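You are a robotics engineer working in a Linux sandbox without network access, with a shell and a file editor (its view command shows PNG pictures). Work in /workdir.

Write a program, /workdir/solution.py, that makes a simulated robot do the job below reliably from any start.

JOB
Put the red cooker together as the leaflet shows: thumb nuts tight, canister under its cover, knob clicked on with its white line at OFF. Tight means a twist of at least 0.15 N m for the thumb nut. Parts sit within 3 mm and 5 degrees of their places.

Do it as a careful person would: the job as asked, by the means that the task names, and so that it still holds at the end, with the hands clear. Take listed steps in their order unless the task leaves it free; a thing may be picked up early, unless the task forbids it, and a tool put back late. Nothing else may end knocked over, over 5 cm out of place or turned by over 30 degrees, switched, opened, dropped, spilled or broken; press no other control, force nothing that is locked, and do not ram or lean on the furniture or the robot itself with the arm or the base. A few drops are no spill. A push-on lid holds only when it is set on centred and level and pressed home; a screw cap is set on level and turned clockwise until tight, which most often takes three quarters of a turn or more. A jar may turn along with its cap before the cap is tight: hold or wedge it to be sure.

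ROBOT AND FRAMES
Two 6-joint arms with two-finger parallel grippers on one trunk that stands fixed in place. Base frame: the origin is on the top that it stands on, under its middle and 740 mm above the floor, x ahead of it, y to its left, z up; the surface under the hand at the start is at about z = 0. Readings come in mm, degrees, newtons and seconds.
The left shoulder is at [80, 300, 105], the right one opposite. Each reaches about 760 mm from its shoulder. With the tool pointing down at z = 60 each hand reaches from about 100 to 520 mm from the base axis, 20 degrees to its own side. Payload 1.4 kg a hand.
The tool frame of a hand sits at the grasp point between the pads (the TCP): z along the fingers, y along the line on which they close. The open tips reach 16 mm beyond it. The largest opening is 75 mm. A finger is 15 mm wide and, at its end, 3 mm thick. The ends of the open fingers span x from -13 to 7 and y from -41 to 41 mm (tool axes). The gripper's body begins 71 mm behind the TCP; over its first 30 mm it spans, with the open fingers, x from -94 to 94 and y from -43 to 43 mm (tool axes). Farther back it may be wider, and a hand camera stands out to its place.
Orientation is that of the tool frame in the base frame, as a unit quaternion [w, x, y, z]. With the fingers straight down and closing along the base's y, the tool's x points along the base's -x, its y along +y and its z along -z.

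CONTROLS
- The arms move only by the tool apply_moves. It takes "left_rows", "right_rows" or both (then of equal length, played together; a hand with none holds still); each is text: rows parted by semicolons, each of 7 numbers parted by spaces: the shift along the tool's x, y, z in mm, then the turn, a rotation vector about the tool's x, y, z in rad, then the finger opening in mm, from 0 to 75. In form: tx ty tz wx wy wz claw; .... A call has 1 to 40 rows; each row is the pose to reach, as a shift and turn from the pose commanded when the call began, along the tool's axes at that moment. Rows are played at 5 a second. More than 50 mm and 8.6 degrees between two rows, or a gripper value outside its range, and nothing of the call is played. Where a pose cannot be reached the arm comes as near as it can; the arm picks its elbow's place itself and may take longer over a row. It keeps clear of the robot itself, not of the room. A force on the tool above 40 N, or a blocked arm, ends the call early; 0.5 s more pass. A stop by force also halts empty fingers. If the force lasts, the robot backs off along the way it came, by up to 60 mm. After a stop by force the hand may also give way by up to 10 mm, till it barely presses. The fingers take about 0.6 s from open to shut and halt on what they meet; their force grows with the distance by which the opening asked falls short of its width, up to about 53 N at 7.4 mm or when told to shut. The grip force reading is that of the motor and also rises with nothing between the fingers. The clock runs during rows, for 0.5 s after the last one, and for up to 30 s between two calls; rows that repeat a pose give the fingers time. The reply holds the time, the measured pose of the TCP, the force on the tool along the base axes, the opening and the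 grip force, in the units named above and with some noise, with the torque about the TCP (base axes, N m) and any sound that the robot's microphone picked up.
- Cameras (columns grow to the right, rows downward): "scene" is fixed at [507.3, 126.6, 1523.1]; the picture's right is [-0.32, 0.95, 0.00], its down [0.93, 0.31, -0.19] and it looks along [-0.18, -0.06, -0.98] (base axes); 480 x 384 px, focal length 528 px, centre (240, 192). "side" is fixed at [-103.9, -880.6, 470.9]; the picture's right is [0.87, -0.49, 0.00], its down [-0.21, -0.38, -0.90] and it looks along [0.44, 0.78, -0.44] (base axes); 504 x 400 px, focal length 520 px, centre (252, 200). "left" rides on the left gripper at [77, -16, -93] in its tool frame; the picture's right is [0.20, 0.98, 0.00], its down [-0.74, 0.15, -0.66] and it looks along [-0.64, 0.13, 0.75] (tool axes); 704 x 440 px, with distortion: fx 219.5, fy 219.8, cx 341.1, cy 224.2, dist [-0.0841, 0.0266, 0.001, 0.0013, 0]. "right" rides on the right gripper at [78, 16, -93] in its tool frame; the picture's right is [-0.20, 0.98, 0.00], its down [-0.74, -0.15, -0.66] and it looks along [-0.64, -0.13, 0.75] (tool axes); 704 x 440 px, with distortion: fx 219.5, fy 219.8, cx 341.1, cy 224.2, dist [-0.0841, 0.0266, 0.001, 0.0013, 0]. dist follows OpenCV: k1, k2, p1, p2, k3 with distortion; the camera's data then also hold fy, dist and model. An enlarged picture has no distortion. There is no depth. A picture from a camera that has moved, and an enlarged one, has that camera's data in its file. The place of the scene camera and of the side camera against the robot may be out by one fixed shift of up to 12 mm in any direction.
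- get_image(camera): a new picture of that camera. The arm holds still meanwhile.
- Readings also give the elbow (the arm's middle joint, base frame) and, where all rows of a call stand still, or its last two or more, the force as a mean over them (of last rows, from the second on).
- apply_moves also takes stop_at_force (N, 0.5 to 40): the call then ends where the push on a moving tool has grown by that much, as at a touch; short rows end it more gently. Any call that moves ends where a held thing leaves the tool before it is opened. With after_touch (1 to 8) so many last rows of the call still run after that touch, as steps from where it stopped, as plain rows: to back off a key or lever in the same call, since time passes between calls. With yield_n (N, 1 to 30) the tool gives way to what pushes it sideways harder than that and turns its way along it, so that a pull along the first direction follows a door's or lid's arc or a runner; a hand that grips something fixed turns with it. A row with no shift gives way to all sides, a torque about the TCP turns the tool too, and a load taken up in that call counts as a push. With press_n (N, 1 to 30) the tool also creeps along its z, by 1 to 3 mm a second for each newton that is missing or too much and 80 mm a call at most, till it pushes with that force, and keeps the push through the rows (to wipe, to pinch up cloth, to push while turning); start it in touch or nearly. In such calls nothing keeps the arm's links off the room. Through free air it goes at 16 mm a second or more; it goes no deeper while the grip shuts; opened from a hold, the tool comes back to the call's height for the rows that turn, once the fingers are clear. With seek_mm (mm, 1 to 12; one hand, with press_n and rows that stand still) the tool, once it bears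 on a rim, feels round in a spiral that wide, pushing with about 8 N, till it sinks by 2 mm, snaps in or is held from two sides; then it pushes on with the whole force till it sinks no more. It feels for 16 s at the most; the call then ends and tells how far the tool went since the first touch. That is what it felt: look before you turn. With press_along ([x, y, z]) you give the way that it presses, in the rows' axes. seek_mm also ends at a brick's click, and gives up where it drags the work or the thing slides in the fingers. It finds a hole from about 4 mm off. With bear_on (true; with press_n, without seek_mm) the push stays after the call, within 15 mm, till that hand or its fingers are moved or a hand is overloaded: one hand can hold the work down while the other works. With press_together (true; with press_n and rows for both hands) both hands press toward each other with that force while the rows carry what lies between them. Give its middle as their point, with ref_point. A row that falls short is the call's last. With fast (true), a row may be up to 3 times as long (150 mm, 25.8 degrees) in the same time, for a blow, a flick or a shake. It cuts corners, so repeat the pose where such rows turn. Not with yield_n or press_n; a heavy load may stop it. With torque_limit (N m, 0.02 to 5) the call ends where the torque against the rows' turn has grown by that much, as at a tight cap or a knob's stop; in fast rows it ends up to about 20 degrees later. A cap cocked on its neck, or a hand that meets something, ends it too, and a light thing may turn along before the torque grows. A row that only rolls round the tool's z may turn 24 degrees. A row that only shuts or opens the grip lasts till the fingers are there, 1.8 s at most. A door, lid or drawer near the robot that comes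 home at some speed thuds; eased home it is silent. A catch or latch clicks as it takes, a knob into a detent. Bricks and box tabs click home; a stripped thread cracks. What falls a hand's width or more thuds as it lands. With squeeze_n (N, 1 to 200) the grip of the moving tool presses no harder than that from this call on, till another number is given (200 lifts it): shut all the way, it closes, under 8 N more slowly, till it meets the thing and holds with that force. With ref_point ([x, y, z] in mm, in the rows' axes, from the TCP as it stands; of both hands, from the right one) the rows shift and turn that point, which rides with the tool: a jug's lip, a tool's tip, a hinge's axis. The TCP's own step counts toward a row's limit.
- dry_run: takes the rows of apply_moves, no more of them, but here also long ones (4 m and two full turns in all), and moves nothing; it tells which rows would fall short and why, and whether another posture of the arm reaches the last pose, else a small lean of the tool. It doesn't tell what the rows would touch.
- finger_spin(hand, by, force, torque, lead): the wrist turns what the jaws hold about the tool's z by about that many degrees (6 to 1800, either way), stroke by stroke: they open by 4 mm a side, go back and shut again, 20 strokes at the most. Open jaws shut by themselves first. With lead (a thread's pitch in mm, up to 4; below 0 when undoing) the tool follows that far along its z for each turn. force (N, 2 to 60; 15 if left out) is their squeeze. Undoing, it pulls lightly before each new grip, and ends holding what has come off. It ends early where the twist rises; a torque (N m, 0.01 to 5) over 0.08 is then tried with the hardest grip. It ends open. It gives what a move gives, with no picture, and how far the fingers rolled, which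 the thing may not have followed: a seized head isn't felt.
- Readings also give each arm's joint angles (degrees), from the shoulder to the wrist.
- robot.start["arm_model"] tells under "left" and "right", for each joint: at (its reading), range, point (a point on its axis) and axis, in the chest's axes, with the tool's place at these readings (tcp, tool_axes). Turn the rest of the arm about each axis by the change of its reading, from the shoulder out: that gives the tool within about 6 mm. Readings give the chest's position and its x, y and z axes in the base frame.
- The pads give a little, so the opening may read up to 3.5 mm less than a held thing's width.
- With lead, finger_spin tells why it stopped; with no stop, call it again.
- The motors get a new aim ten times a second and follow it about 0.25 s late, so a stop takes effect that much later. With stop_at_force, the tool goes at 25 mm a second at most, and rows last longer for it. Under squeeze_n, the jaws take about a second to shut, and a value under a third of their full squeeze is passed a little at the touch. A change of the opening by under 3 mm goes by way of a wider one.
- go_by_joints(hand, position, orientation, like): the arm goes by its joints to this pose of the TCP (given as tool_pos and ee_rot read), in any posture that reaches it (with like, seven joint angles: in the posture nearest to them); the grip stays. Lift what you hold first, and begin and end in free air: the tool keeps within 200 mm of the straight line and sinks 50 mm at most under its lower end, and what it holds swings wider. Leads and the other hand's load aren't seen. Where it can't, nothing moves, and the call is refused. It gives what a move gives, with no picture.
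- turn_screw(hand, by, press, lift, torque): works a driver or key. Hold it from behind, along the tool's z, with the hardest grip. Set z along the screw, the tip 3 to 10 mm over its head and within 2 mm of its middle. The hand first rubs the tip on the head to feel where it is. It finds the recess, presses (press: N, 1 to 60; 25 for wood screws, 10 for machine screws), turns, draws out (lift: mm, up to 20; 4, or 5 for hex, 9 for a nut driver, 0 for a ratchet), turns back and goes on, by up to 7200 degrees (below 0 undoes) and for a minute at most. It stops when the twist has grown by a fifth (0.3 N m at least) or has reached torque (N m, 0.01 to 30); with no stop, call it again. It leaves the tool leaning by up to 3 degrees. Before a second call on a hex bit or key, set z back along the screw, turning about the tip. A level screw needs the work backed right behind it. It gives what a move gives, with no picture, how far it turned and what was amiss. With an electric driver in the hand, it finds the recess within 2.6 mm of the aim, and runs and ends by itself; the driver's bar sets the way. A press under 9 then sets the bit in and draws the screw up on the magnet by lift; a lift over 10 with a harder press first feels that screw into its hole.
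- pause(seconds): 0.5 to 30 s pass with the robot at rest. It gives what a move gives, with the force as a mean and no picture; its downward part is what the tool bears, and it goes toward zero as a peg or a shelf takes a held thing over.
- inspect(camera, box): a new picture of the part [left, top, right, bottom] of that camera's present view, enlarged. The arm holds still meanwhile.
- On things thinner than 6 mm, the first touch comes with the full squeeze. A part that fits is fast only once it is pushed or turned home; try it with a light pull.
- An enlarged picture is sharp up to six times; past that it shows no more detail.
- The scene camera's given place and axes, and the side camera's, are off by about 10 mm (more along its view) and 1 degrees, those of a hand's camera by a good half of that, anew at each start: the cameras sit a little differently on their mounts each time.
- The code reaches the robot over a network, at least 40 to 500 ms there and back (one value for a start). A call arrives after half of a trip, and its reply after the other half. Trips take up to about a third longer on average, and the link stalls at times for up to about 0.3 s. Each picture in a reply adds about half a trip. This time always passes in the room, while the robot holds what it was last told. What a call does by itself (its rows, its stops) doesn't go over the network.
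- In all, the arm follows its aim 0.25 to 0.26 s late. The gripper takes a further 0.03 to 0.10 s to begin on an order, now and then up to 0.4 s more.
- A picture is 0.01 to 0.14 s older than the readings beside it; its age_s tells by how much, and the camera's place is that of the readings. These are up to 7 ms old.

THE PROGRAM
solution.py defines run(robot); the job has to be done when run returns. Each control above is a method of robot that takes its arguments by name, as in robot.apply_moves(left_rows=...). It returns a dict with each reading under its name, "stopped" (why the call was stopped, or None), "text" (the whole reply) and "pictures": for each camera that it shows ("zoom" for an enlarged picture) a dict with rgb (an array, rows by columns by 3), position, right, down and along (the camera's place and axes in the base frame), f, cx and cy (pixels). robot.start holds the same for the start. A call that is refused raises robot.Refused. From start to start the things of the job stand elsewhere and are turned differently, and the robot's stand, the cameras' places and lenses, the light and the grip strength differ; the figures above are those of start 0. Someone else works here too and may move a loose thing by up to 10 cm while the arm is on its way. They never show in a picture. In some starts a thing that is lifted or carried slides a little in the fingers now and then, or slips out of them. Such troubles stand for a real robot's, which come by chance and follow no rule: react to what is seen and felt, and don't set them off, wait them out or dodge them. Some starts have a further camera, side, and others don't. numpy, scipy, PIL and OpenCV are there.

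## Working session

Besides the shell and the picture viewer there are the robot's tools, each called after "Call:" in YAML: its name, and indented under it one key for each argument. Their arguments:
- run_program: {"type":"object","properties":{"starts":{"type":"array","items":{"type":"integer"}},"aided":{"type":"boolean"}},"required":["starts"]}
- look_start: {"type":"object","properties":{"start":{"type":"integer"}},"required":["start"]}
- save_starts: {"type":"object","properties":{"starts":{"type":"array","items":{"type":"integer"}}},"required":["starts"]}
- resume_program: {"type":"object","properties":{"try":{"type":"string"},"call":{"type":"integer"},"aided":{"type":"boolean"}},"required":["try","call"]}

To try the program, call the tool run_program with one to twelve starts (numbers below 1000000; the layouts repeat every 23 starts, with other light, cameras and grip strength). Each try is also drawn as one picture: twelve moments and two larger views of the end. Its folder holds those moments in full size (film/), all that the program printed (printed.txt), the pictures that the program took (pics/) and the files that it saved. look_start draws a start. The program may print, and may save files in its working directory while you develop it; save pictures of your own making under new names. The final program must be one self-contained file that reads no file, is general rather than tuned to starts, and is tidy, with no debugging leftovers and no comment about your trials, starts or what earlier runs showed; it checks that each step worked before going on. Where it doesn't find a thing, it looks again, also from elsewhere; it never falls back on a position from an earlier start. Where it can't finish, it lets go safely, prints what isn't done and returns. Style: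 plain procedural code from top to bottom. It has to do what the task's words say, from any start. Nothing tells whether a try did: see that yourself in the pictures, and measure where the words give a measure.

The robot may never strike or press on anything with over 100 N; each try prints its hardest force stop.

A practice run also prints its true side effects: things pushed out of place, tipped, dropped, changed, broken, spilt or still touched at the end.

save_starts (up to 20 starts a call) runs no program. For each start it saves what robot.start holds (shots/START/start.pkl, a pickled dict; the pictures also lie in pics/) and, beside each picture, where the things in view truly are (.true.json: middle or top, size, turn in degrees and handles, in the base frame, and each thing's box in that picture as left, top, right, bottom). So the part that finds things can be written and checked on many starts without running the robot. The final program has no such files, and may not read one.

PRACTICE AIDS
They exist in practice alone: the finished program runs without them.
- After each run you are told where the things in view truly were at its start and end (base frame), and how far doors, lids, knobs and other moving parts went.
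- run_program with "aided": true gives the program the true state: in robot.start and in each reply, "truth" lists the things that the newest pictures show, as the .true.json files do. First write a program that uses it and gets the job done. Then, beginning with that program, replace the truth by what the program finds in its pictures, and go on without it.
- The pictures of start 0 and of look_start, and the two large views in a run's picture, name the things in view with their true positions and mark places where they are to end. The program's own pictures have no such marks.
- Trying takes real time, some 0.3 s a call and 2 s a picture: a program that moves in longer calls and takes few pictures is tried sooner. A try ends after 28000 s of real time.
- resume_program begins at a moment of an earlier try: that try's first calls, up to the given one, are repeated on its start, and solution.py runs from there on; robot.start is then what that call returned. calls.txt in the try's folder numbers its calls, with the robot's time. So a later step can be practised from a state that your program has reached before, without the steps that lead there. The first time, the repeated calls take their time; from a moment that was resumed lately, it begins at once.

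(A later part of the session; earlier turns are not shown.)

View /workdir/tmp/a.png

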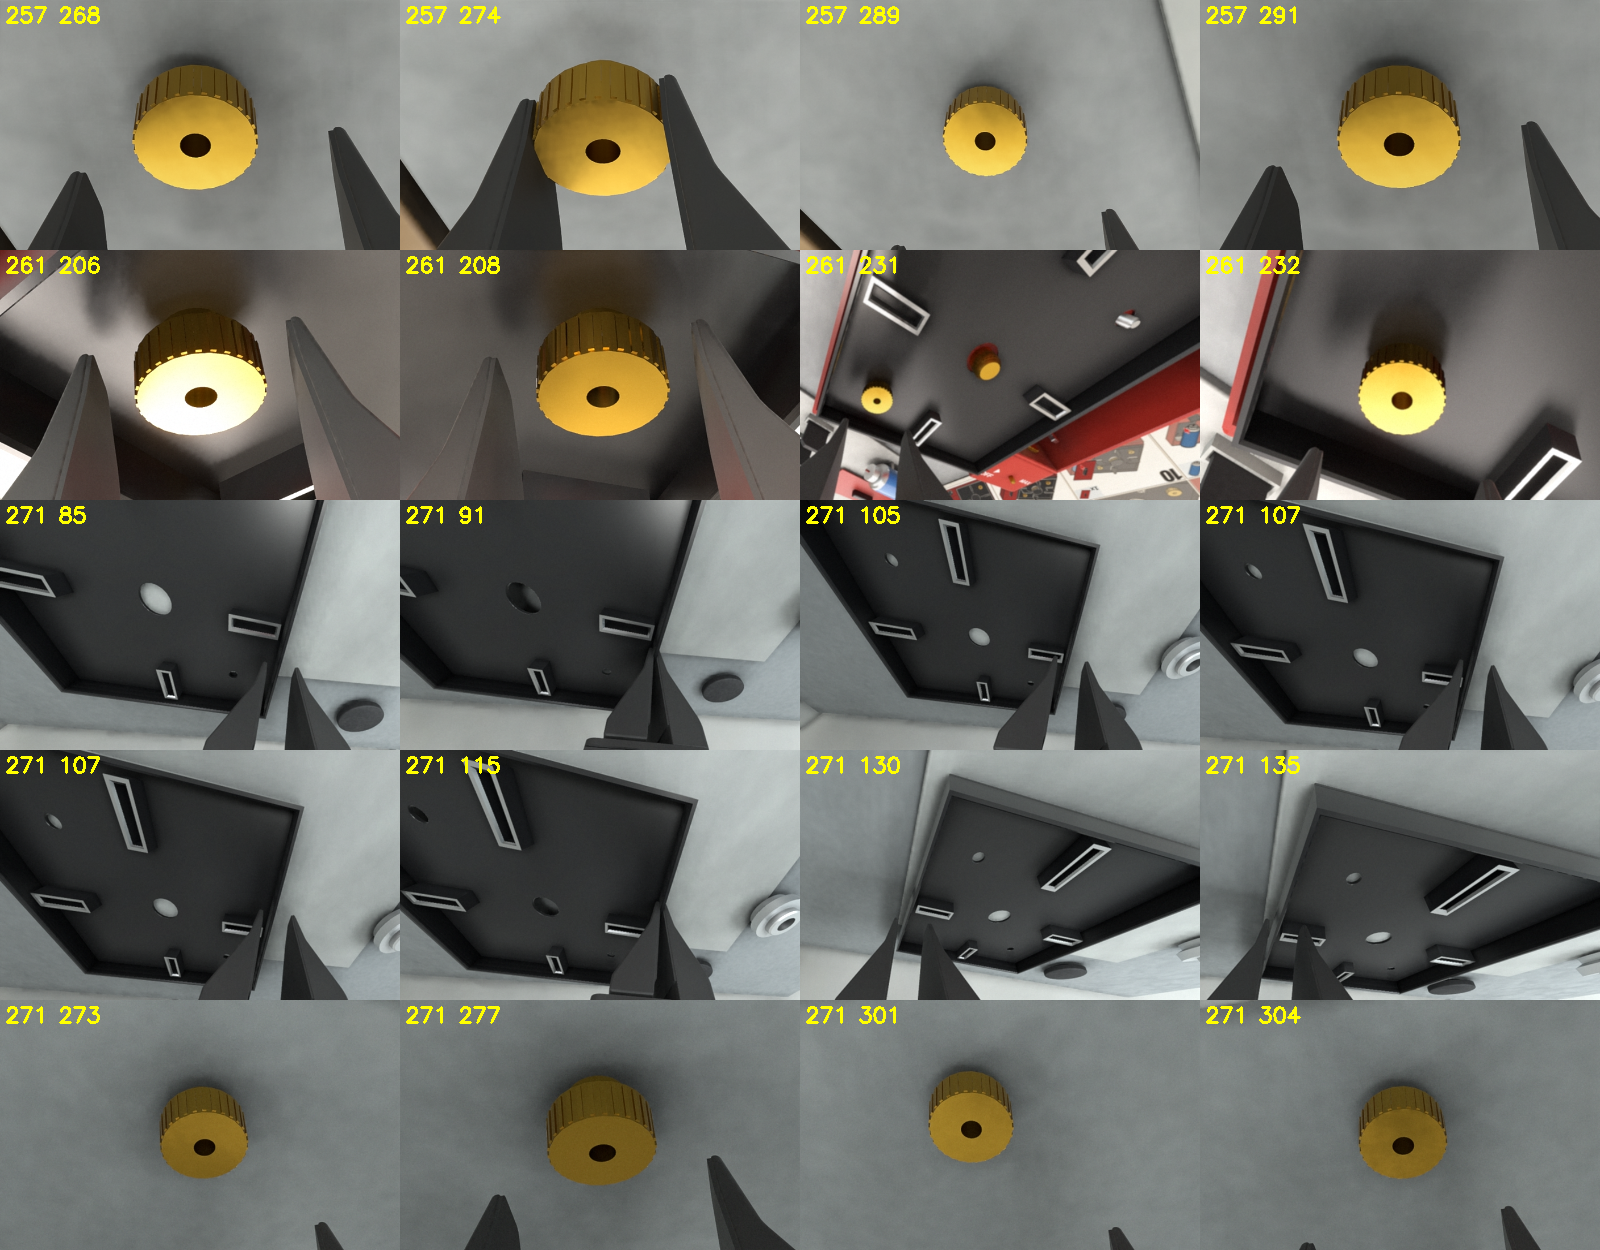

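View /workdir/tmp/b.png

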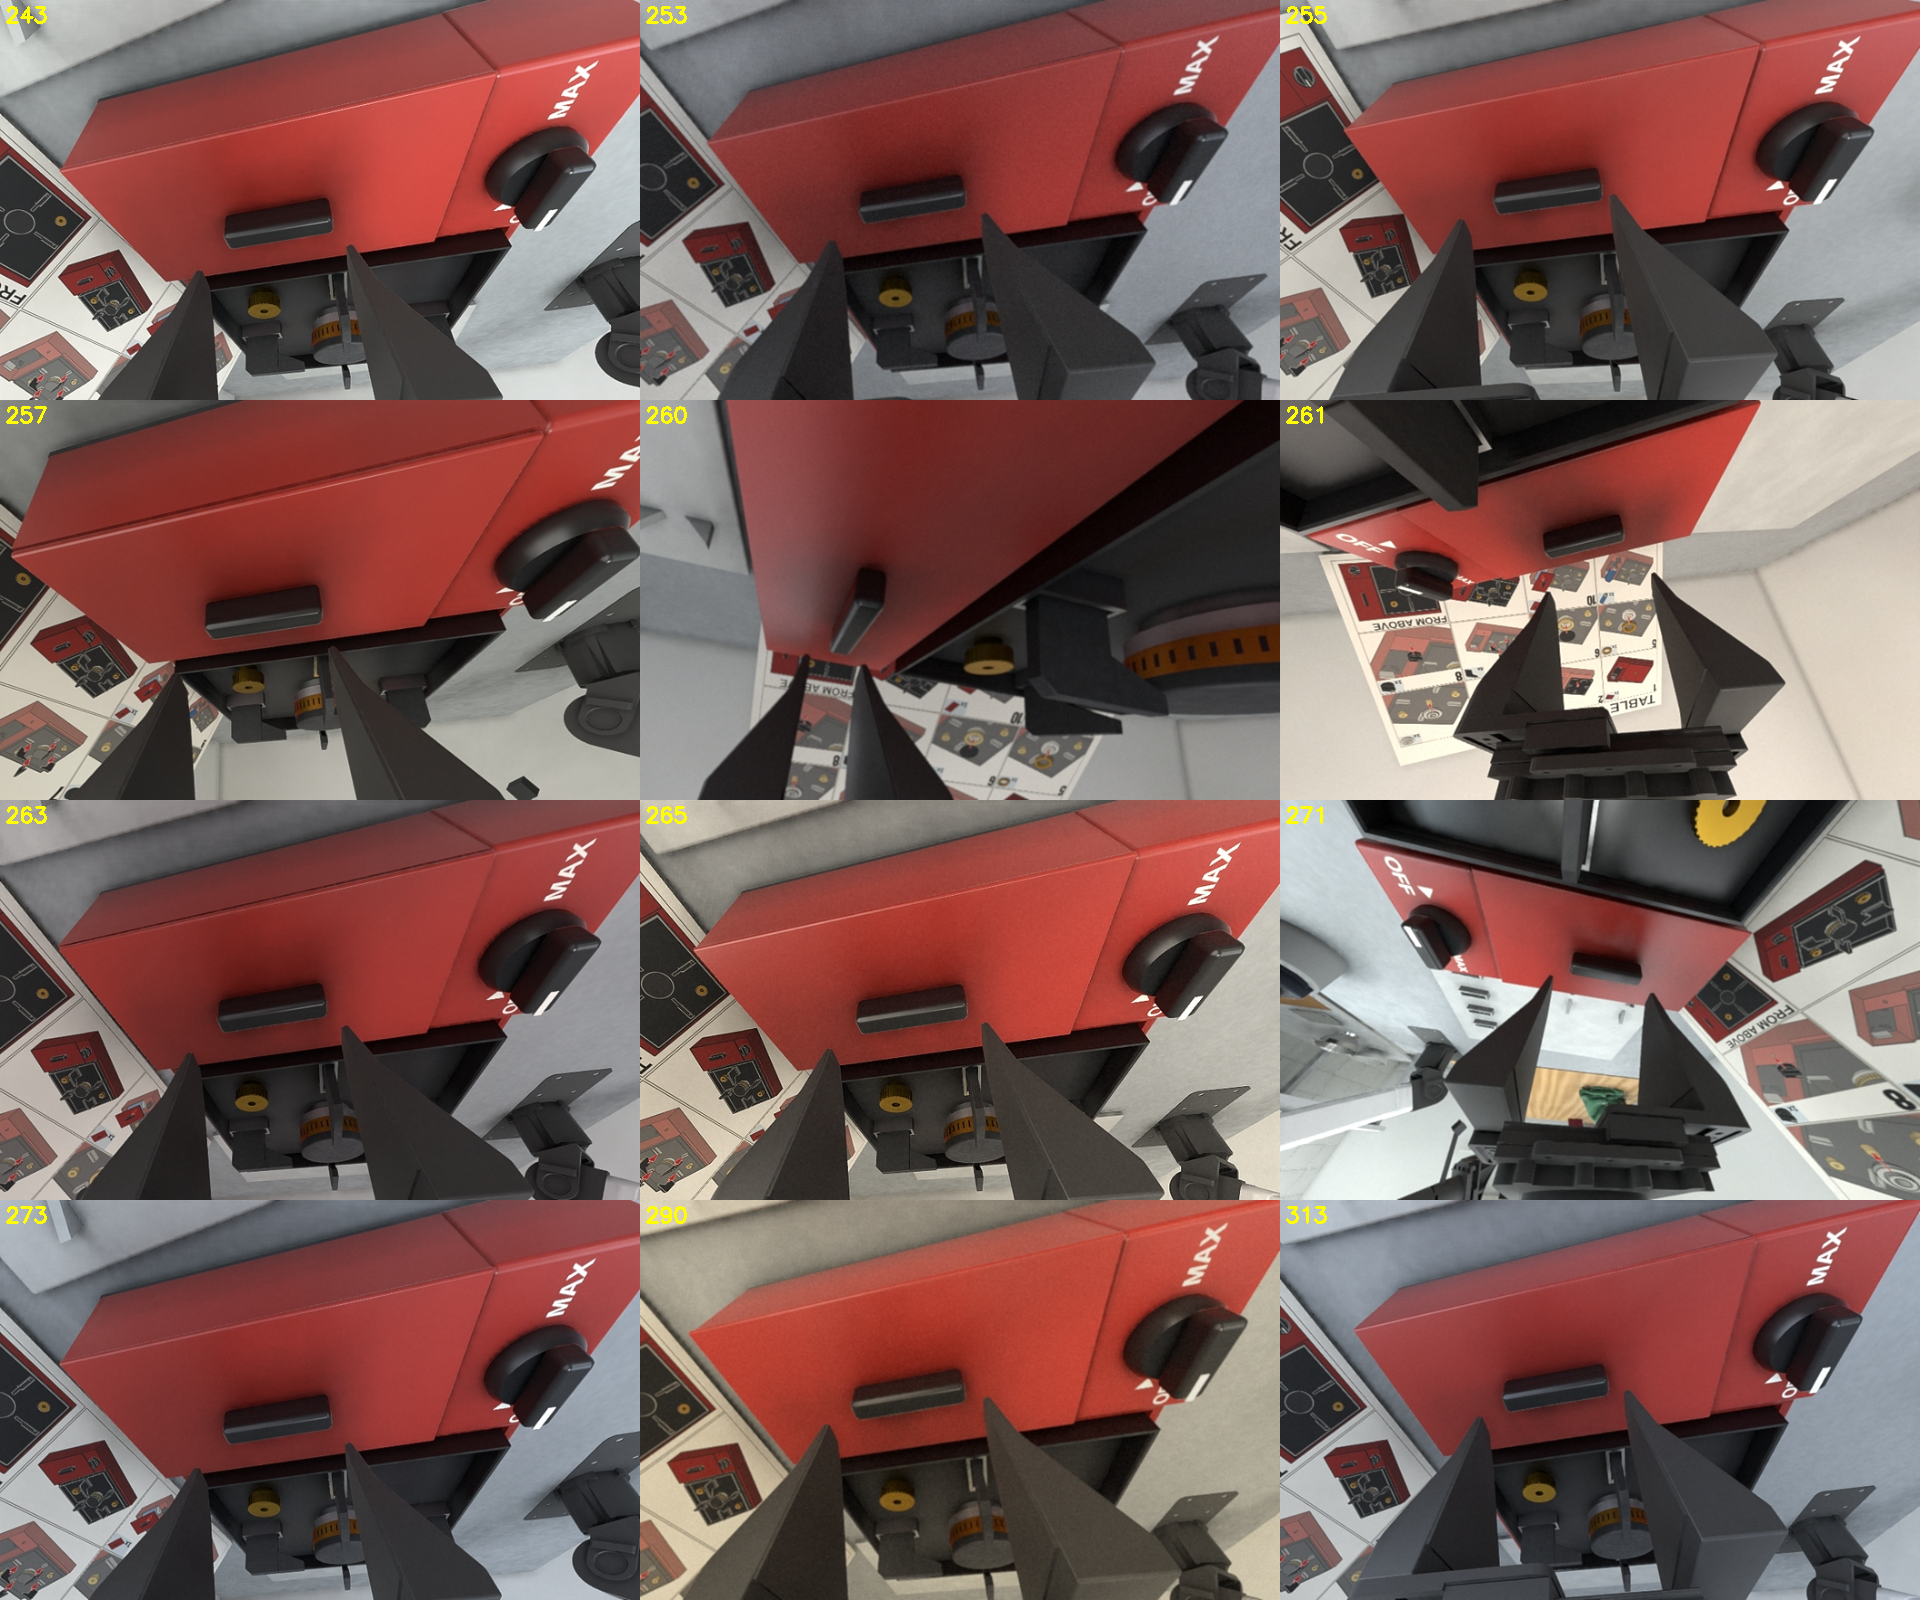

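```bash
cd /workdir && cmp solution.py runs/043_start313/solution.py && echo same && python3 -m py_compile solution.py && echo compiles && wc -l solution.py && grep -nE "open\(|np\.load|pickle|imread|imwrite|truth|\.save\(" solution.py; echo "grep rc: $?"
```

```text
same
compiles
2186 solution.py
grep rc: 1
```

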